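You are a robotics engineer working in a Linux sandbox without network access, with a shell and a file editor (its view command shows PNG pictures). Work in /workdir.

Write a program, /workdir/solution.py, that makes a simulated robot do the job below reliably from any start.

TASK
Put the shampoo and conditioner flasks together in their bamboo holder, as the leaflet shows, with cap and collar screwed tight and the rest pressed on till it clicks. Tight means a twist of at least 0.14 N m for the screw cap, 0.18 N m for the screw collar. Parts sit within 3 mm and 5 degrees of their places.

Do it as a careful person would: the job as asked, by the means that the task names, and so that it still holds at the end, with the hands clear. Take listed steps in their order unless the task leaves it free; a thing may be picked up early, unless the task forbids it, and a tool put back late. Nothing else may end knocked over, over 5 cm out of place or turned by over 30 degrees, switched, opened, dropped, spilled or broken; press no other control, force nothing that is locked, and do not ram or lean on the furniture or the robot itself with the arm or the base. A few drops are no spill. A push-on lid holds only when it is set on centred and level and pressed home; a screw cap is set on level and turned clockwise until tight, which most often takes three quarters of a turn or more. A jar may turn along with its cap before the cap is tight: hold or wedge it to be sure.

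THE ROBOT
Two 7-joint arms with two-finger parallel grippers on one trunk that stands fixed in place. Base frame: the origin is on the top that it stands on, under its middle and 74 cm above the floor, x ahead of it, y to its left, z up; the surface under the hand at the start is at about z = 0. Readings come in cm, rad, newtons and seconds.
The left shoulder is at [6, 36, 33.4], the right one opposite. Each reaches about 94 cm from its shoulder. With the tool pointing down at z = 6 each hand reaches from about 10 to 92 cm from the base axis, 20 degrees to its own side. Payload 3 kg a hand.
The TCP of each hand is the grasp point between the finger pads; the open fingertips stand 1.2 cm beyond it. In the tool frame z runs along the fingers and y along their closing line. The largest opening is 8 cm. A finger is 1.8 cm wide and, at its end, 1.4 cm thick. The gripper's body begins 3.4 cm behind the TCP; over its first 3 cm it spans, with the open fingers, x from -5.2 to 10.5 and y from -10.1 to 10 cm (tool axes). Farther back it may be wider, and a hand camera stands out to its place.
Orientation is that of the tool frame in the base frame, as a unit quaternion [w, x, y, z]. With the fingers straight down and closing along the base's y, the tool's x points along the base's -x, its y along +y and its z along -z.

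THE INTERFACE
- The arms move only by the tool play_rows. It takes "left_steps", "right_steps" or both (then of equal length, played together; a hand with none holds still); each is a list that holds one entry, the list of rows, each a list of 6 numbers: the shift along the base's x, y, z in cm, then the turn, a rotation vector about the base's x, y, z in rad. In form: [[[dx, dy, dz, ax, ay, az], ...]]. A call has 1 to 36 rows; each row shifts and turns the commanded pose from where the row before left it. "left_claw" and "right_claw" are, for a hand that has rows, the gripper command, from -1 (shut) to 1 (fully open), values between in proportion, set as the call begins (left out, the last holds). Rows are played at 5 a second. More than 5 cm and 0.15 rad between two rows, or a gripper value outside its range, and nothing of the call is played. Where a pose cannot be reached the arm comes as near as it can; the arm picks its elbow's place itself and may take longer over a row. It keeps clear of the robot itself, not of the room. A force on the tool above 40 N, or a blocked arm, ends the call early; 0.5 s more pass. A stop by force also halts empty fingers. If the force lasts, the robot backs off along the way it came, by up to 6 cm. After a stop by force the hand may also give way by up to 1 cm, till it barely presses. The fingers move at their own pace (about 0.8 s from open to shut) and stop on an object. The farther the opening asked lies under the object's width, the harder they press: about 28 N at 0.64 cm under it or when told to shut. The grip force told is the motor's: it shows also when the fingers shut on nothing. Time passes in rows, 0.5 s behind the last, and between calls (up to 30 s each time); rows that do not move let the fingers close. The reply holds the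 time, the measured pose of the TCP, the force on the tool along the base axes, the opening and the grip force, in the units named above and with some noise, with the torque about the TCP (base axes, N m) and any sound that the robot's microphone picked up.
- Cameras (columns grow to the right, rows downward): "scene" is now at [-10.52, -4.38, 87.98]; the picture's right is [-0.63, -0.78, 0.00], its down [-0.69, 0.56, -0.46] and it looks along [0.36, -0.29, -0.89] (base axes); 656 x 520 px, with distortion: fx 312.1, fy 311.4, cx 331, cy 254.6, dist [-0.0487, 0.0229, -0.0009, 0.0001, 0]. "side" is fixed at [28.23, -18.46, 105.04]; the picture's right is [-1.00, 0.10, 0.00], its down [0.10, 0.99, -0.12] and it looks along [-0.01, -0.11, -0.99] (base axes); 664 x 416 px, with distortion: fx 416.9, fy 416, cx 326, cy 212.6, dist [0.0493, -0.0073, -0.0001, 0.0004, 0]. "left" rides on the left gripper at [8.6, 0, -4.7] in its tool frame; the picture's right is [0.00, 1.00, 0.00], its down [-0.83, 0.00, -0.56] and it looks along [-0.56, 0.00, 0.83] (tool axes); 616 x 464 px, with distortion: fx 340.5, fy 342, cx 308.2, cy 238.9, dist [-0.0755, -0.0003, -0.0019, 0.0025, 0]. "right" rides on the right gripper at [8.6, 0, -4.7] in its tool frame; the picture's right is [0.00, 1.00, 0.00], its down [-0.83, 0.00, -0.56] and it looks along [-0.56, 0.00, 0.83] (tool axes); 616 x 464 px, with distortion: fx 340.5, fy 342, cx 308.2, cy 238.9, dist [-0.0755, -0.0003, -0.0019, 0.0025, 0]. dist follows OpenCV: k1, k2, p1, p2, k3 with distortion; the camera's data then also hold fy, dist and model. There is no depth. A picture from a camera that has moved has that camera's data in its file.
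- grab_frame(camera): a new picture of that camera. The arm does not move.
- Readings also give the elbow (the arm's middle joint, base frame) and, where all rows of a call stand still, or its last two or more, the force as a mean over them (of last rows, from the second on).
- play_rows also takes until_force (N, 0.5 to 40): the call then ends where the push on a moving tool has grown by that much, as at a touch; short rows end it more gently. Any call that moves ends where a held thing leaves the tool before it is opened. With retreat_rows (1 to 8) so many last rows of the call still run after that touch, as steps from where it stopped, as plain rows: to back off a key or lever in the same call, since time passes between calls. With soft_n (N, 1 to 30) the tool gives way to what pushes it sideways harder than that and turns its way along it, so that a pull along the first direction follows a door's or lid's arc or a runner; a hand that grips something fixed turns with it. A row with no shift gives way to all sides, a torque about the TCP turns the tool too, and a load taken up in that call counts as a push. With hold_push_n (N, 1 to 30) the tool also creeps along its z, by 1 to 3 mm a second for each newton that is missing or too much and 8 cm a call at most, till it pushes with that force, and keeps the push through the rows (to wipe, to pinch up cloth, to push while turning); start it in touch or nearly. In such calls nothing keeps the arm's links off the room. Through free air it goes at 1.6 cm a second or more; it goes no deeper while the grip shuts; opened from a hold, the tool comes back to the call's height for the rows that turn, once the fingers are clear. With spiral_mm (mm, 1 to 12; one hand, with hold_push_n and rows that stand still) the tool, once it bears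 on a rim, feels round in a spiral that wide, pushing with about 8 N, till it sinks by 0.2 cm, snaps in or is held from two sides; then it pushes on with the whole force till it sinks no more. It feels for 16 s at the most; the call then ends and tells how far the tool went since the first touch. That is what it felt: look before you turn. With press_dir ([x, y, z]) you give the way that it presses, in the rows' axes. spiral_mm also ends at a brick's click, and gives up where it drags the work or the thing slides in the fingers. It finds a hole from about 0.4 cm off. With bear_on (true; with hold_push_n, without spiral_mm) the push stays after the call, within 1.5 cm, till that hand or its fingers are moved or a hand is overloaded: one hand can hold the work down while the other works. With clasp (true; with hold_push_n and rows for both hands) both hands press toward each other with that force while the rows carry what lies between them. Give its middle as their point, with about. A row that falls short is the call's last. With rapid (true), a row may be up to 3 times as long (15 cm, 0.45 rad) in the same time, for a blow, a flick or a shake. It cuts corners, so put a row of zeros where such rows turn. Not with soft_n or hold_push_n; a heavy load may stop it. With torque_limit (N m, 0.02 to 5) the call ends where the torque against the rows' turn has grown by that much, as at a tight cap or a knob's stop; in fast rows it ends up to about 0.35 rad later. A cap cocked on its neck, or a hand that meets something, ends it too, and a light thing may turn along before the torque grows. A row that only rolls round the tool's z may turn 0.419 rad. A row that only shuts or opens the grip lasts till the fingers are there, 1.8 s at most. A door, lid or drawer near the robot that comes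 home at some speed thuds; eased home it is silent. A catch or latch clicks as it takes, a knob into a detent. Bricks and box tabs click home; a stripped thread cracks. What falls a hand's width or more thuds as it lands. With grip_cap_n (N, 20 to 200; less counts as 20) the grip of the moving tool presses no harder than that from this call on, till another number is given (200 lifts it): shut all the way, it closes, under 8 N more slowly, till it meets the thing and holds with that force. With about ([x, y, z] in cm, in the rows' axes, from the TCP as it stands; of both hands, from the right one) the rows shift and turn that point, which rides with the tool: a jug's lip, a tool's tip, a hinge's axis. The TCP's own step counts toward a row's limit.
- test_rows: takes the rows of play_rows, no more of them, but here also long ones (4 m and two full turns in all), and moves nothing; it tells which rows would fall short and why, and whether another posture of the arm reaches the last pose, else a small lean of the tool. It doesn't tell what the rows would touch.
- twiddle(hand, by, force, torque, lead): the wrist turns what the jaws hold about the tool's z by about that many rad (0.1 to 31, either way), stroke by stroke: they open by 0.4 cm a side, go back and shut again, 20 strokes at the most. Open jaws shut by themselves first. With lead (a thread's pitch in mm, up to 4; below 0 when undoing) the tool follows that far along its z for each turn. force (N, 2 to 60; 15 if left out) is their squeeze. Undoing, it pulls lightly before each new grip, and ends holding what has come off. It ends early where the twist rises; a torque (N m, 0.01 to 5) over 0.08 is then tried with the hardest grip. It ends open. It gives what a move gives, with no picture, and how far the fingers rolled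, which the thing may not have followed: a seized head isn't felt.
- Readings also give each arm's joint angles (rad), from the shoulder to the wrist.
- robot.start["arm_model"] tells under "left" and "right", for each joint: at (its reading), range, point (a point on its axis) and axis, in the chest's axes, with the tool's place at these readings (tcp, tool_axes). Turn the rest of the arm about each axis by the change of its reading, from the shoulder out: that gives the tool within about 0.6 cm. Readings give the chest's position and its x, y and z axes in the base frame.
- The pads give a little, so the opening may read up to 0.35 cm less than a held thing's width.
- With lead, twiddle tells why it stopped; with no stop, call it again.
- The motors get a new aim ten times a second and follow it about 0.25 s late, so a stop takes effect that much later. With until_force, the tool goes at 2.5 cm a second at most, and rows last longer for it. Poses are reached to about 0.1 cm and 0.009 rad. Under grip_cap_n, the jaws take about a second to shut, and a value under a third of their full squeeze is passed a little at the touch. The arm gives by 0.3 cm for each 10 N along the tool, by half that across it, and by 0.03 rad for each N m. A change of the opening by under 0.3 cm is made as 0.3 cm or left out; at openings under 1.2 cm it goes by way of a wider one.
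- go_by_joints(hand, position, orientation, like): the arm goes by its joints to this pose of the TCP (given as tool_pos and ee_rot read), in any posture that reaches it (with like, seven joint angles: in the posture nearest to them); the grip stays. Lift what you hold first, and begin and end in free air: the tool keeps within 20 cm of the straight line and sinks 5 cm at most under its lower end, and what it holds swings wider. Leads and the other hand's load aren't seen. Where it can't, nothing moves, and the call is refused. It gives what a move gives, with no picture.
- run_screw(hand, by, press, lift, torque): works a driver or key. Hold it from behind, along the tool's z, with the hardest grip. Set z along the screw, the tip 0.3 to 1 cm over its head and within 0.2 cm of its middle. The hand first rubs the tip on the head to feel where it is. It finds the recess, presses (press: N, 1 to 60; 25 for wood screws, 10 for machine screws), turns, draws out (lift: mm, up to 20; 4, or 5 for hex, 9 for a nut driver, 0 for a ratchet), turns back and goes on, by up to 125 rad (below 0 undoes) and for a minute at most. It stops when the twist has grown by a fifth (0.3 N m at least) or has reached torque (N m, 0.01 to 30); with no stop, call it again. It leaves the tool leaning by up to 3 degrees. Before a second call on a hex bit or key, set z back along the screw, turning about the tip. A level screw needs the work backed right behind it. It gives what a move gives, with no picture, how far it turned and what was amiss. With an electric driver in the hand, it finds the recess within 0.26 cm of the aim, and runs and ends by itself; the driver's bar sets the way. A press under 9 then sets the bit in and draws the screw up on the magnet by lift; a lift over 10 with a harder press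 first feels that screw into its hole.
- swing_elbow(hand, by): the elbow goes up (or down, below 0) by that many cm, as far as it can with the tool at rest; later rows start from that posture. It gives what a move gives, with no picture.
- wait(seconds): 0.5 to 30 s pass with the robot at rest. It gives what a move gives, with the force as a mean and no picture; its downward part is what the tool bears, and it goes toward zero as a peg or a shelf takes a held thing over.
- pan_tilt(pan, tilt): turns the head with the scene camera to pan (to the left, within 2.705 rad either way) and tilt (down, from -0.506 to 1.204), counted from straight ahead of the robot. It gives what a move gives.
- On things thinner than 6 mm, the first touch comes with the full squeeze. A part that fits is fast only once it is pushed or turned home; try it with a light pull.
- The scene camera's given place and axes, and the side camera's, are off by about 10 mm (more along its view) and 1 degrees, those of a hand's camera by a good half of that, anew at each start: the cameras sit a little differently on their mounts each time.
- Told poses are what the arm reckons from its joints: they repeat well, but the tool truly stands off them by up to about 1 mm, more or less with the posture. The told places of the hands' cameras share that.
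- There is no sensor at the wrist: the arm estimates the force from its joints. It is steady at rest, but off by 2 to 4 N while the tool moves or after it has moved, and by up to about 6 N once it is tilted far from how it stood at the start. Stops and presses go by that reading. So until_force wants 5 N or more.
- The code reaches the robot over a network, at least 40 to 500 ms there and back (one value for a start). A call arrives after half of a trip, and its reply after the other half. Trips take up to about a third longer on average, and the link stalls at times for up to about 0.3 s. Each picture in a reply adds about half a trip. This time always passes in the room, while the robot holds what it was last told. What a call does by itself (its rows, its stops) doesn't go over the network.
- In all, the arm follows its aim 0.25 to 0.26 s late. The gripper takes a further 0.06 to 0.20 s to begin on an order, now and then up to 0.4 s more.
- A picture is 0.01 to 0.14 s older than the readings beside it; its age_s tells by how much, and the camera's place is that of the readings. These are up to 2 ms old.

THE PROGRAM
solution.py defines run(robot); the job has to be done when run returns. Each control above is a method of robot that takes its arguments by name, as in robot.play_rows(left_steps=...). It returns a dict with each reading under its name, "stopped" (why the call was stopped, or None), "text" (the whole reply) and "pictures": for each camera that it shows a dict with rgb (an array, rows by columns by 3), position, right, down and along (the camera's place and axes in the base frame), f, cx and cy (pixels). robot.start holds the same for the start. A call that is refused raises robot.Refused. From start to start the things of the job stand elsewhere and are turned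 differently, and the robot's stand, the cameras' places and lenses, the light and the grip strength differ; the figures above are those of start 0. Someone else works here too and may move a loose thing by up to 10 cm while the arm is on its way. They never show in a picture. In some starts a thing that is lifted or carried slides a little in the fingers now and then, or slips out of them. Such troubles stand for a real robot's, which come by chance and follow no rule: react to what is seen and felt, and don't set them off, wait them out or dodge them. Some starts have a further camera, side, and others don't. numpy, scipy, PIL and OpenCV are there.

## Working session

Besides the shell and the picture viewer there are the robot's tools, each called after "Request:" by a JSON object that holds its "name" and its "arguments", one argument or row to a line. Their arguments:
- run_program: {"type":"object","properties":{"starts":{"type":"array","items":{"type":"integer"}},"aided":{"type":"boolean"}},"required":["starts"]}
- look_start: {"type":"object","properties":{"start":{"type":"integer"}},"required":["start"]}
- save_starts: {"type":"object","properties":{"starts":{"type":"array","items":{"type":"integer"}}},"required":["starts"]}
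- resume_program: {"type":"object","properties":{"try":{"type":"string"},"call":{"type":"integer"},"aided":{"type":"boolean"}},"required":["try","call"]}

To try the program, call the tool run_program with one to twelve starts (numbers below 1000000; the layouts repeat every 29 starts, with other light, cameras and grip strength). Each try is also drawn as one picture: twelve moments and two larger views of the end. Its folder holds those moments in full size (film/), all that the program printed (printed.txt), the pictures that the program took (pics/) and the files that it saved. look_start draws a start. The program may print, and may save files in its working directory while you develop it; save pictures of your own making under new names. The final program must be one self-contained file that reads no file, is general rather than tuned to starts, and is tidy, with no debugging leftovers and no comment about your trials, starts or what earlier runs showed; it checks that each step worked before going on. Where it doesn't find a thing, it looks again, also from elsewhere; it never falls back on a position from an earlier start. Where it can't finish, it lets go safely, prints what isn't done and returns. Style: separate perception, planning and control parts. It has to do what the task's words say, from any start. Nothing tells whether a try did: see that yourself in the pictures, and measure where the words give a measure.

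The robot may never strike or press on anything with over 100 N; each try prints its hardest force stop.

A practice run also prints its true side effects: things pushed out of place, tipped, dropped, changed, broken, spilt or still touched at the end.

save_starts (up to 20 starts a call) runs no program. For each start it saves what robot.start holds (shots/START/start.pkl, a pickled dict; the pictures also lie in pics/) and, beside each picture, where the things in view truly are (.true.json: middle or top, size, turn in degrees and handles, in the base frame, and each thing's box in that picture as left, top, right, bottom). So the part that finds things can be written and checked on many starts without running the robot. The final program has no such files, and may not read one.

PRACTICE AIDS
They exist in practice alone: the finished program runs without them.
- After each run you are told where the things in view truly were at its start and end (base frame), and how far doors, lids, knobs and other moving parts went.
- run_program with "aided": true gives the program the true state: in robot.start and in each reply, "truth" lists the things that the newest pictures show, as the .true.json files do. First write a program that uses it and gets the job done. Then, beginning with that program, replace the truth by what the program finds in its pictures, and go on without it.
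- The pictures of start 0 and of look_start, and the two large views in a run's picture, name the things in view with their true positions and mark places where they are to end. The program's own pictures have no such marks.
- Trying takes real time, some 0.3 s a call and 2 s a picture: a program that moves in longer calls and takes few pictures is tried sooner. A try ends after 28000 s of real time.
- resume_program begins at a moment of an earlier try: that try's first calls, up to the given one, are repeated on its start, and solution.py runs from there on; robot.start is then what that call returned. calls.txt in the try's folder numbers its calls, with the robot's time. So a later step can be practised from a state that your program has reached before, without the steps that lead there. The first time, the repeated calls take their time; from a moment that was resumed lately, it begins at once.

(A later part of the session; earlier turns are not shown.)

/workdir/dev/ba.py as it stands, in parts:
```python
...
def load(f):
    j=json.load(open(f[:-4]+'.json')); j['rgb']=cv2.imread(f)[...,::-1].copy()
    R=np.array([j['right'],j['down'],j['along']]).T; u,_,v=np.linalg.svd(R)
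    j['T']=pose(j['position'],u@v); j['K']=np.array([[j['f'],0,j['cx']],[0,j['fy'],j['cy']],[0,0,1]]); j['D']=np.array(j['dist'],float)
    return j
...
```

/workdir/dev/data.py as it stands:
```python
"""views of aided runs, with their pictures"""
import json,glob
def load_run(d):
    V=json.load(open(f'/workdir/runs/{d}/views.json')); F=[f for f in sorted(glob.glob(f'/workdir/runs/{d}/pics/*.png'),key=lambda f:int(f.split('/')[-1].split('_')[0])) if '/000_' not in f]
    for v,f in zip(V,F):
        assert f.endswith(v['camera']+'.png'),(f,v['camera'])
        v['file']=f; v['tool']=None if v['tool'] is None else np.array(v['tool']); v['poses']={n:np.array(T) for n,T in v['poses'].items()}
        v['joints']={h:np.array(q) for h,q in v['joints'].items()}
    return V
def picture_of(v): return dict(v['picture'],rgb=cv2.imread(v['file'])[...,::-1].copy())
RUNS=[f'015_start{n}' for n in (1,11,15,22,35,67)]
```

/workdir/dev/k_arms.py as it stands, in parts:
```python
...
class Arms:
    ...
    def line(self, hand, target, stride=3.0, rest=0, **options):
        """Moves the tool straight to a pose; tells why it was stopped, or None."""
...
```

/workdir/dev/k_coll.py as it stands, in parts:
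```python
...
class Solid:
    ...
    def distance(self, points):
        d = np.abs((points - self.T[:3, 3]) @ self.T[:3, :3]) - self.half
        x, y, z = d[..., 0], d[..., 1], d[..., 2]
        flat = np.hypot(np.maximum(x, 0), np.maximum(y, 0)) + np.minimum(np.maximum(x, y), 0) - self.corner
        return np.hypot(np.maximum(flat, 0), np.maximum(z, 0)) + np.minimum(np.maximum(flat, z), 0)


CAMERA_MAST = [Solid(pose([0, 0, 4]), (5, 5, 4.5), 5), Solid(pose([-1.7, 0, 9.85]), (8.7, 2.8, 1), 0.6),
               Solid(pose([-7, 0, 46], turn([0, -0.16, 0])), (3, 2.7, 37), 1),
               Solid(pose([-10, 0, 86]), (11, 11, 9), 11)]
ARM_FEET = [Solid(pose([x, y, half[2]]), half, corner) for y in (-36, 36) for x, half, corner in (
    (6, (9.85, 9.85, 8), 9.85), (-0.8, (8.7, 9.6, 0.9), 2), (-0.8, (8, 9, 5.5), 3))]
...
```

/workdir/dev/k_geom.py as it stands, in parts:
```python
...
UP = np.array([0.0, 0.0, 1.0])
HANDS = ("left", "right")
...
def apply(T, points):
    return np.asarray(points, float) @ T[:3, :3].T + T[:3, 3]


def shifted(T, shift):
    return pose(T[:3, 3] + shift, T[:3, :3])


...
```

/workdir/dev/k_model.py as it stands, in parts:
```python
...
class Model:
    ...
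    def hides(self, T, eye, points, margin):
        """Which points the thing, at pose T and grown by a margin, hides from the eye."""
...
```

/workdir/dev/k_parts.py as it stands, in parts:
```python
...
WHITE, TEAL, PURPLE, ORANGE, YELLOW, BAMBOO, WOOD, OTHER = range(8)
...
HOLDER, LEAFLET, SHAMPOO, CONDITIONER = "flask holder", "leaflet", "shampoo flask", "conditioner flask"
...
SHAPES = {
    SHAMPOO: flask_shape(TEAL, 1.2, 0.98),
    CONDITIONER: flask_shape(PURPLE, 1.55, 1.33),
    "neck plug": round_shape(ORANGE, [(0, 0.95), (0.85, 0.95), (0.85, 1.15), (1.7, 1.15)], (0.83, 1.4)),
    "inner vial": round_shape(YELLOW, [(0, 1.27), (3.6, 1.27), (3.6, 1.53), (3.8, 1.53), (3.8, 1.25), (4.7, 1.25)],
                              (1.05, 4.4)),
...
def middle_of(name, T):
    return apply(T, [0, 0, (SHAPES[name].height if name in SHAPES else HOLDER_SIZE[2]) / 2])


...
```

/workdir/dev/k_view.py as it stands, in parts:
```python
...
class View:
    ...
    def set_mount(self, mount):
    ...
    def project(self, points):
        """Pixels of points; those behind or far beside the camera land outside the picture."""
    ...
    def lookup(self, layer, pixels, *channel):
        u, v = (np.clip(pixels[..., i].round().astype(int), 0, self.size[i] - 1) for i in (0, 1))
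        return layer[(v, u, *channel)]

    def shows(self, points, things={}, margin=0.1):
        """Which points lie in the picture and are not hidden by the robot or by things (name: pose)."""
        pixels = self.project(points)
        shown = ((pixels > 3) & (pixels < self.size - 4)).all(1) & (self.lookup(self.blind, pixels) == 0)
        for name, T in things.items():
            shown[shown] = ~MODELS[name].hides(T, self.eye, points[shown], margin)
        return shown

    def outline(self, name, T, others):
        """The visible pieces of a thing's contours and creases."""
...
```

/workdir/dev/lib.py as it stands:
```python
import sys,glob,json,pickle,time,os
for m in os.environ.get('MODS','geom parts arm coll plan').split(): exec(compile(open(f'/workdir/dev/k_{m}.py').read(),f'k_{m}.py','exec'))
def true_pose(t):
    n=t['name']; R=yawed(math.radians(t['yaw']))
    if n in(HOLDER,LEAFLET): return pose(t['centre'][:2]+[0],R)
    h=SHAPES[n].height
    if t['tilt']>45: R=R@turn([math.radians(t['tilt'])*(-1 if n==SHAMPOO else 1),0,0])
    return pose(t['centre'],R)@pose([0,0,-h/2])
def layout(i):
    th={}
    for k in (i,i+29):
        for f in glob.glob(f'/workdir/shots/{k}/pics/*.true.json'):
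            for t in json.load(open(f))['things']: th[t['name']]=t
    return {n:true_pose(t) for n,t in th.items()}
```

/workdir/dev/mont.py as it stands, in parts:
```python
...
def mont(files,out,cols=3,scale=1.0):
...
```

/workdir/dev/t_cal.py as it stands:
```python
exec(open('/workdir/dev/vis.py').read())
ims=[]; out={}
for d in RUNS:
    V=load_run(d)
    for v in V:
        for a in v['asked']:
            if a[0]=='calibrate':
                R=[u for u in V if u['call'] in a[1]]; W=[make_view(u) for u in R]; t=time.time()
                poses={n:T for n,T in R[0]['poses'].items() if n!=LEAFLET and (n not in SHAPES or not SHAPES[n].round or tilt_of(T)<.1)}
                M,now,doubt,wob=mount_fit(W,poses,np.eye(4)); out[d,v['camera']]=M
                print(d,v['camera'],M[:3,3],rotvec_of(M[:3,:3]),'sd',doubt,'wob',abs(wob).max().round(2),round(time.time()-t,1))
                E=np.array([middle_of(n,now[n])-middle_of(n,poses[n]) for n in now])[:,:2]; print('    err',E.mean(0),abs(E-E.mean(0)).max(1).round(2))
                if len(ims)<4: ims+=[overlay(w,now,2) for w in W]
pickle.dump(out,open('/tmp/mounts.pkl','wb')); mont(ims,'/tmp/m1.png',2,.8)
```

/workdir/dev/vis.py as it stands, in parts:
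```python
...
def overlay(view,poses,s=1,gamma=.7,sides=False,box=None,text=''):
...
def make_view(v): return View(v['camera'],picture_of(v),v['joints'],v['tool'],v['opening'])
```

View /tmp/m1.png

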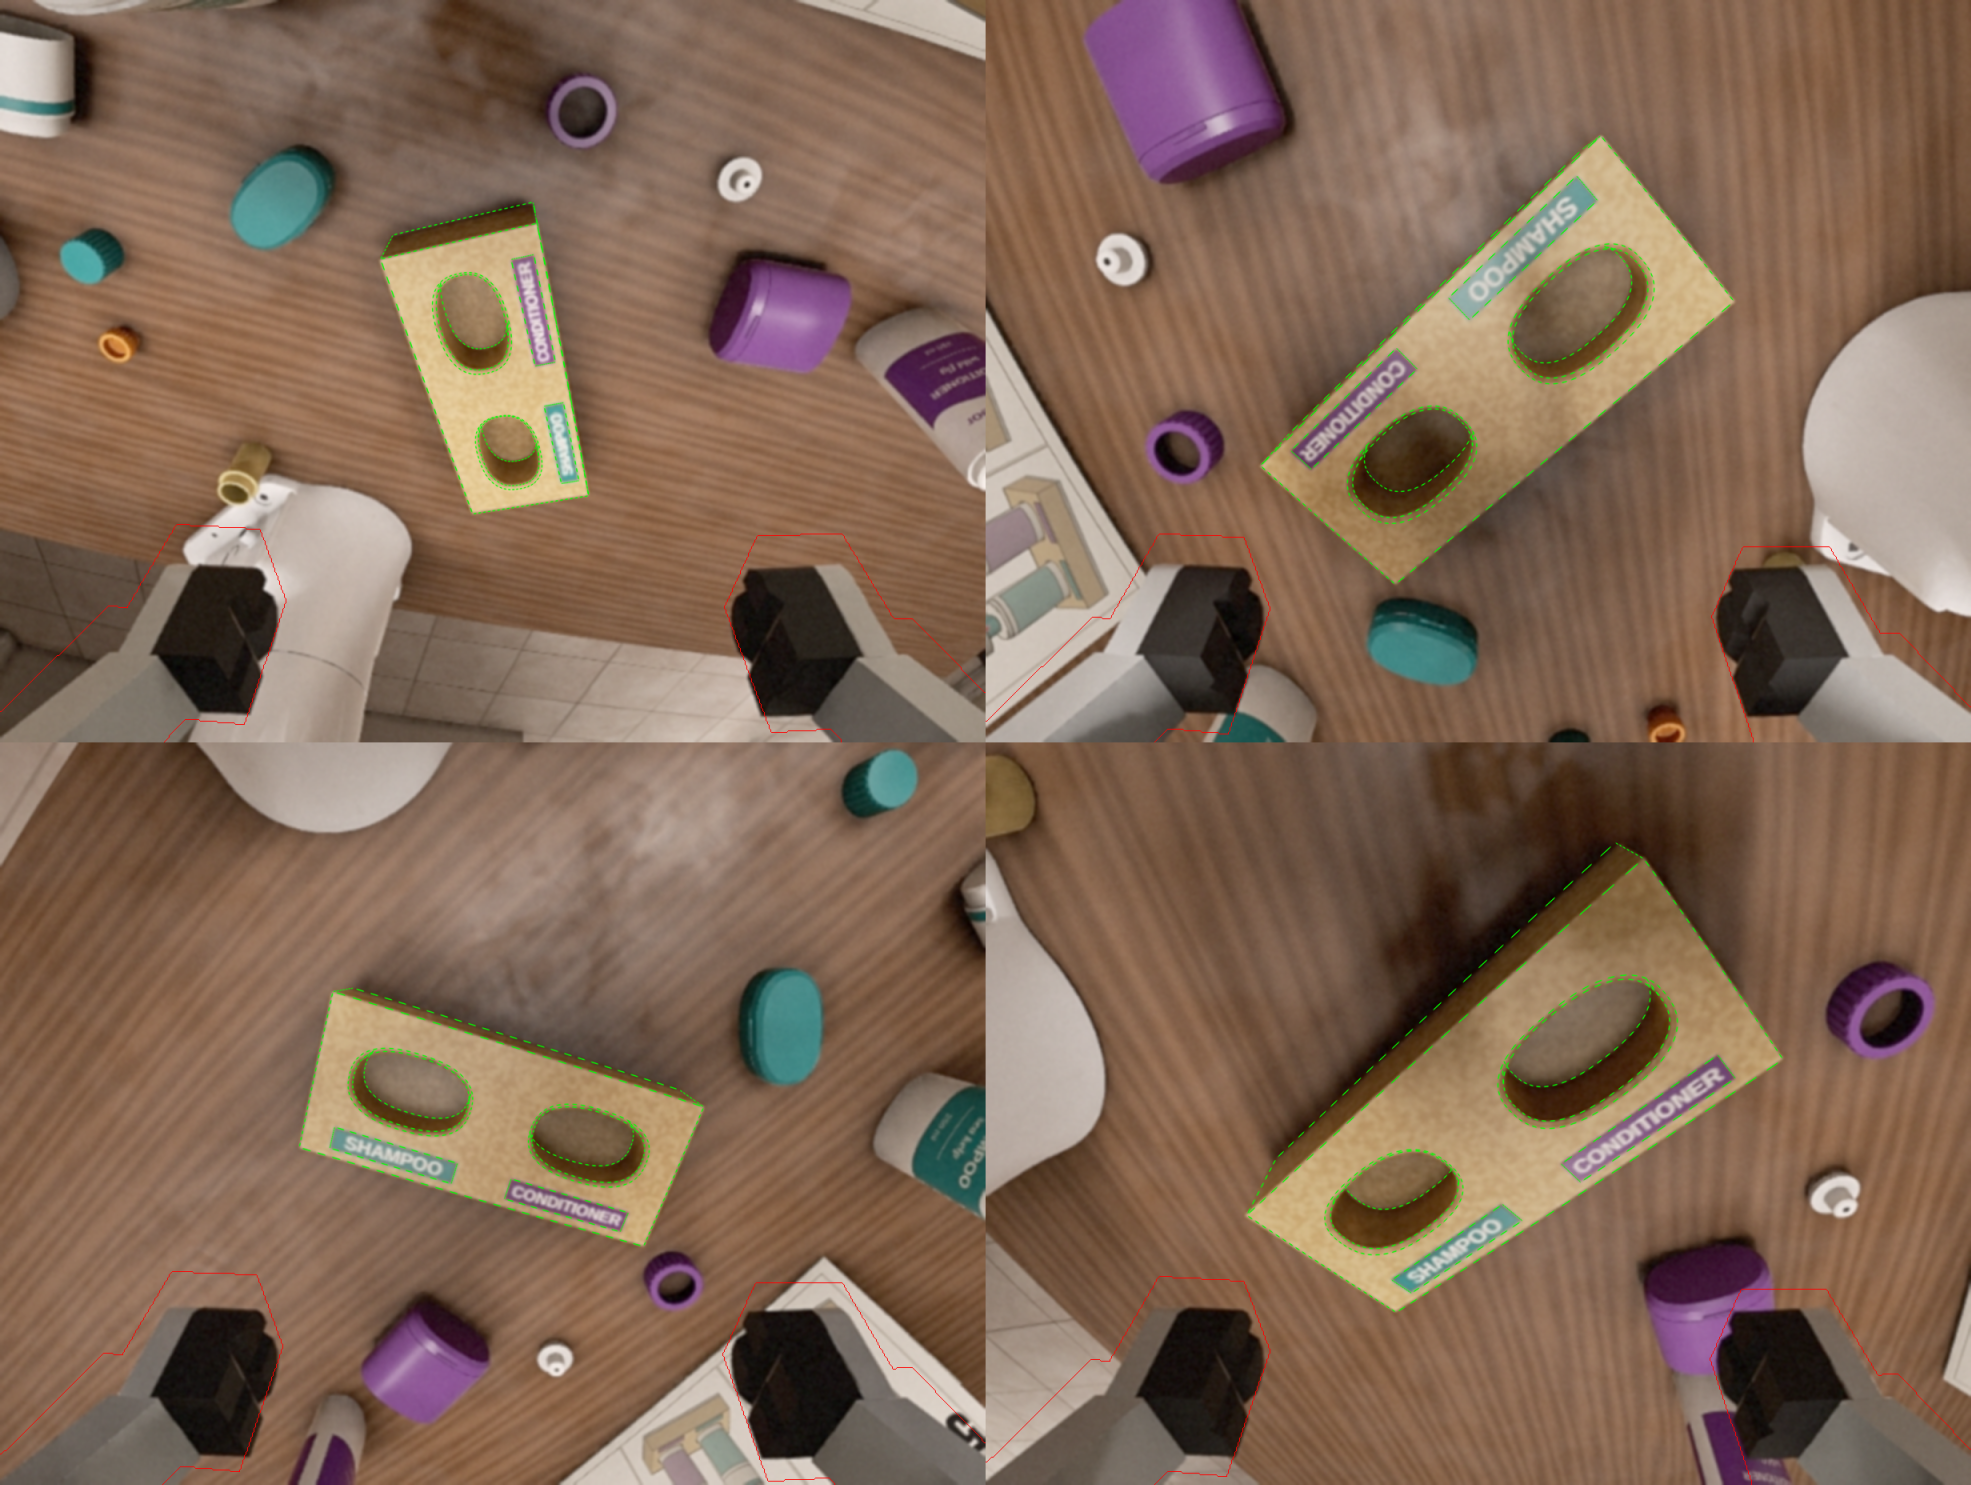

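```bash
cd /workdir; sed -i "s/poses={n:T for n,T in R\[0\]\['poses'\].items()/poses={n:T for n,T in V[V.index(R[-1])+1]['poses'].items()/; s/R=\[u for u in V if u\['call'\] in a\[1\]\]/R=[u for u in V if u['call'] in a[1]]; last=[i for i,u in enumerate(V) if u is v][0]/; s/V\[V.index(R\[-1\])+1\]/V[last+1]/" dev/t_cal.py; python3 dev/t_cal.py | grep -v err
cat >> dev/vis.py <<'E'
def truth_poses(v):
    """poses by the truth; None where the axis is unknown"""
    P={}
    for n,t in v['truth'].items():
        if n not in MODELS: continue
        if n==v['held']: T=v['poses'][n]; P[n]=shifted(T,np.array(t['centre'])-middle_of(n,T))
        elif n in SHAPES and t['tilt']>8 and (SHAPES[n].round or abs(t['tilt']-90)>5): continue
        else:
            P[n]=true_pose(t)
            if t['tilt']<3 and P[n][2,3]<.2: P[n][2,3]=0
    return P
E
cat > dev/t_col.py <<'E'
exec(open('/workdir/dev/vis.py').read())
M=pickle.load(open('/tmp/mounts.pkl','rb')); rows=[]; rg=np.random.default_rng(0); names=list(MODELS)
for r,d in enumerate(RUNS):
    for i,v in enumerate(load_run(d)):
        if v['camera']=='scene': continue
        w=make_view(v); w.set_mount(M[d,v['camera']]); P=truth_poses(v); cam=2*r+(v['camera']=='right')
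        edge=np.zeros(w.size[::-1],np.uint8); cover=edge.copy()
        for n,T in P.items():
            o=w.outline(n,T,{}); sil=o.colours[:,0]!=o.colours[:,1]
            for p,l in zip(o.pixels[sil],o.lengths[sil]): cv2.circle(edge,tuple(p.round().astype(int).tolist()),4,1,-1)
        for n,T in P.items():
            m=MODELS[n]; pts=apply(T,m.patches.points); ok=((w.eye-pts)*(m.patches.normals@T[:3,:3].T)).sum(1)>0
            ok&=w.shows(pts,{k:X for k,X in P.items() if k!=n},.3); ok[ok]=~m.hides(T,w.eye,pts[ok],-.03); px=w.project(pts); ok&=w.lookup(edge,px)==0
            for k in rg.permutation(np.nonzero(ok)[0])[:60]: rows.append((cam,i,names.index(n),m.patches.colours[k],*w.lookup(w.image,px[k])))
        h=P.get(HOLDER,v['poses'].get(HOLDER)); pts=np.c_[h[:2,3]+rg.normal(0,12,(400,2)),np.zeros(400)]
        ok=w.shows(pts,P,1.)&(np.min([s.distance(pts+UP) for s in CAMERA_MAST+ARM_FEET],0)>6)
        for k in np.nonzero(ok)[0][:100]: rows.append((cam,i,-1,WOOD,*w.lookup(w.image,w.project(pts[k]))))
np.save('/tmp/col.npy',np.array(rows)); print(len(rows))
E
python3 dev/t_col.py
cat > dev/p_col.py <<'E'
exec(open('/workdir/dev/vis.py').read())
A=np.load('/tmp/col.npy'); L=np.log(A[:,4:]+6); c=np.c_[L[:,0]-L[:,1],L[:,2]-L[:,1]]; l=L.mean(1)
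for cam in np.unique(A[:,0]):
    k=A[:,0]==cam; print(int(cam),*[f"{nm} {np.median(c[k&(A[:,3]==cl)&(l>4.2)],0).round(2)}" for nm,cl in(('wood',WOOD),('white',WHITE),('bamboo',BAMBOO),('yellow',YELLOW))])
ims=[]
for lo,hi in((0,2.6),(2.6,3.1),(3.1,3.6),(3.6,4.1),(4.1,4.6),(4.6,6)):
    im=np.full((640,640,3),30,np.uint8); k=np.nonzero((l>lo)&(l<=hi)&(A[:,3]!=OTHER))[0]; k=np.random.default_rng(0).permutation(k)[:14000]
    for g in np.arange(-2,2.1,.5): cv2.line(im,(int(380+g*160),0),(int(380+g*160),640),(70,70,70)); cv2.line(im,(0,int(280-g*160)),(640,int(280-g*160)),(70,70,70))
    cv2.circle(im,(380,280),3,(0,0,255),-1)
    for j in k: im[np.clip(int(280-c[j,1]*160),0,639),np.clip(int(380+c[j,0]*160),0,639)]=[(255,255,255),(255,255,0),(255,0,255),(0,100,255),(0,255,255),(0,200,0),(255,80,80)][int(A[j,3])]
    cv2.putText(im,f'{lo}-{hi}',(4,16),0,.6,(0,255,255)); ims.append(im)
mont(ims,'/tmp/m1.png',3,1)
E
python3 dev/p_col.py
```

```text
015_start1 left [-0.216  0.391  0.62 ] [ 0.004 -0.004 -0.009] sd [0.04  0.024 0.023 0.    0.001 0.002] wob 0.05 1.5
015_start1 right [-0.123  0.144 -0.555] [-0.002 -0.001  0.005] sd [0.024 0.024 0.023 0.    0.    0.001] wob 0.05 1.8
015_start11 left [-0.225 -0.028 -0.043] [ 0.003 -0.004 -0.004] sd [0.032 0.026 0.023 0.001 0.001 0.001] wob 0.04 1.2
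015_start11 right [ 0.397  0.094 -0.947] [-0.001  0.018 -0.004] sd [0.025 0.023 0.023 0.    0.    0.001] wob 0.02 1.5
015_start15 left [ 0.59   0.438 -0.516] [-0.002  0.001 -0.002] sd [0.029 0.022 0.022 0.    0.001 0.001] wob 0.04 1.8
015_start15 right [0.634 0.062 0.033] [-0.008  0.012 -0.017] sd [0.031 0.023 0.025 0.    0.001 0.001] wob 0.02 1.7
015_start22 right [-0.291  0.308  0.089] [-0.002 -0.006 -0.007] sd [0.029 0.024 0.023 0.    0.001 0.001] wob 0.02 1.7
015_start22 left [-0.025  0.016 -0.016] [0.004 0.005 0.011] sd [0.023 0.022 0.023 0.    0.    0.001] wob 0.06 1.8
015_start35 left [0.085 0.149 0.352] [-0.006 -0.004 -0.002] sd [0.031 0.025 0.023 0.    0.001 0.002] wob 0.07 1.3
015_start35 right [-0.405  0.412 -0.057] [-0.003  0.012  0.014] sd [0.025 0.022 0.023 0.    0.    0.001] wob 0.03 1.6
015_start67 left [0.488 0.786 0.593] [-0.01  -0.014  0.02 ] sd [0.032 0.025 0.022 0.    0.001 0.002] wob 0.06 1.3
105292
0 wood [ 0.36 -0.29] white [ 0.12 -0.12] bamboo [ 0.25 -0.42] yellow [ 0.29 -0.64]
1 wood [ 0.33 -0.3 ] white [ 0.06 -0.09] bamboo [ 0.2  -0.44] yellow [ 0.25 -0.69]
2 wood [ 0.37 -0.34] white [ 0.13 -0.16] bamboo [ 0.24 -0.47] yellow [ 0.32 -0.72]
3 wood [ 0.32 -0.29] white [ 0.05 -0.07] bamboo [ 0.16 -0.39] yellow [ 0.26 -0.65]
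4 wood [ 0.32 -0.22] white [ 0.06 -0.03] bamboo [ 0.2  -0.33] yellow [ 0.25 -0.59]
5 wood [ 0.3  -0.21] white [ 0.06 -0.05] bamboo [ 0.18 -0.34] yellow [ 0.21 -0.58]
6 wood [ 0.31 -0.21] white [ 0.08 -0.05] bamboo [ 0.2  -0.31] yellow [ 0.27 -0.61]
7 wood [ 0.28 -0.22] white [ 0.07 -0.07] bamboo [ 0.16 -0.29] yellow [ 0.23 -0.58]
8 wood [ 0.37 -0.38] white [ 0.11 -0.17] bamboo [ 0.22 -0.47] yellow [ 0.32 -0.74]
9 wood [ 0.33 -0.35] white [ 0.07 -0.13] bamboo [ 0.17 -0.41] yellow [ 0.25 -0.7 ]
10 wood [ 0.25 -0.18] white [ 0.03 -0.02] bamboo [ 0.14 -0.27] yellow [ 0.21 -0.54]
```

View /tmp/m1.png

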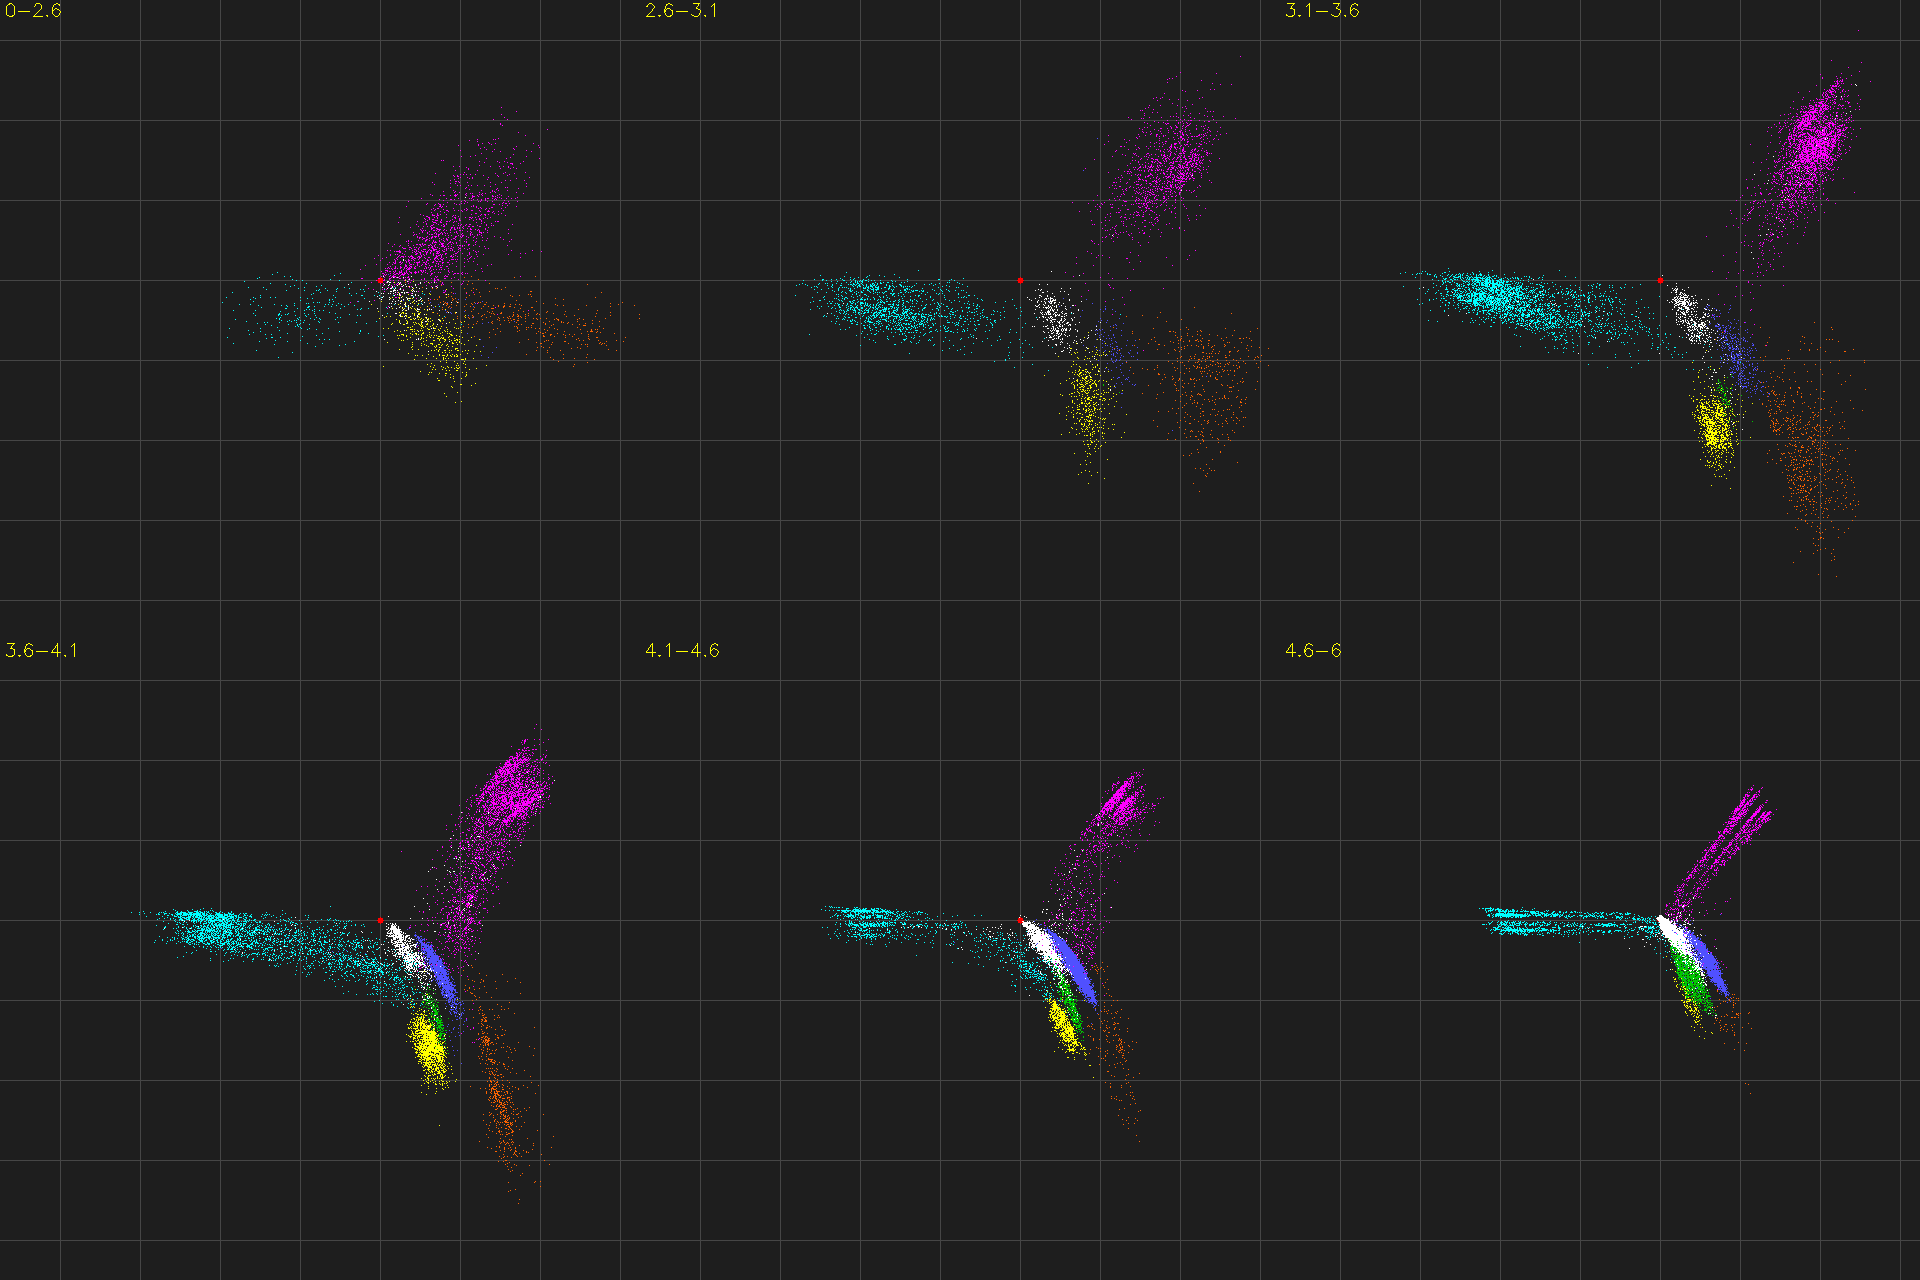

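```bash
cd /workdir; python3 - <<'E'
exec(open('/workdir/dev/vis.py').read())
M=pickle.load(open('/tmp/mounts.pkl','rb')); ims=[]
# mean finger picture, warped to the nominal camera at the depth of the TCP
for d in RUNS[:3]:
  V=load_run(d)
  for h in HANDS:
    W=[v for v in V if v['camera']==h and v['opening']>7.97 and not v['held']]
    A=np.median([picture_of(v)['rgb'] for v in W],0); w=make_view(W[0]); w.set_mount(M[d,h]); w.image=A.astype(np.float32); w.blind[:]=0
    s=4; im=overlay(w,{},s,.5)
    for side in(-1,1):
      for a,b in [((-.9,0,1.2),(-.9,1.4,1.2)),((.9,0,1.2),(.9,1.4,1.2)),((.9,0,1.2),(-.9,0,1.2)),((.9,1.4,1.2),(-.9,1.4,1.2)),((.9,0,1.2),(.9,0,-1)),((-.9,0,1.2),(-.9,0,-1))]:
        p=w.project(apply(w.tool,(np.array([a,b])+[0,4,0])*[1,side,1])); p=((p+.5)*s).astype(int); cv2.line(im,tuple(p[0].tolist()),tuple(p[1].tolist()),(0,255,0))
    ims.append(np.hstack([im[325*s:,60*s:195*s],im[325*s:,430*s:565*s]]))
mont(ims,'/tmp/m1.png',2,.9)
E
```

```text
(no output)
```

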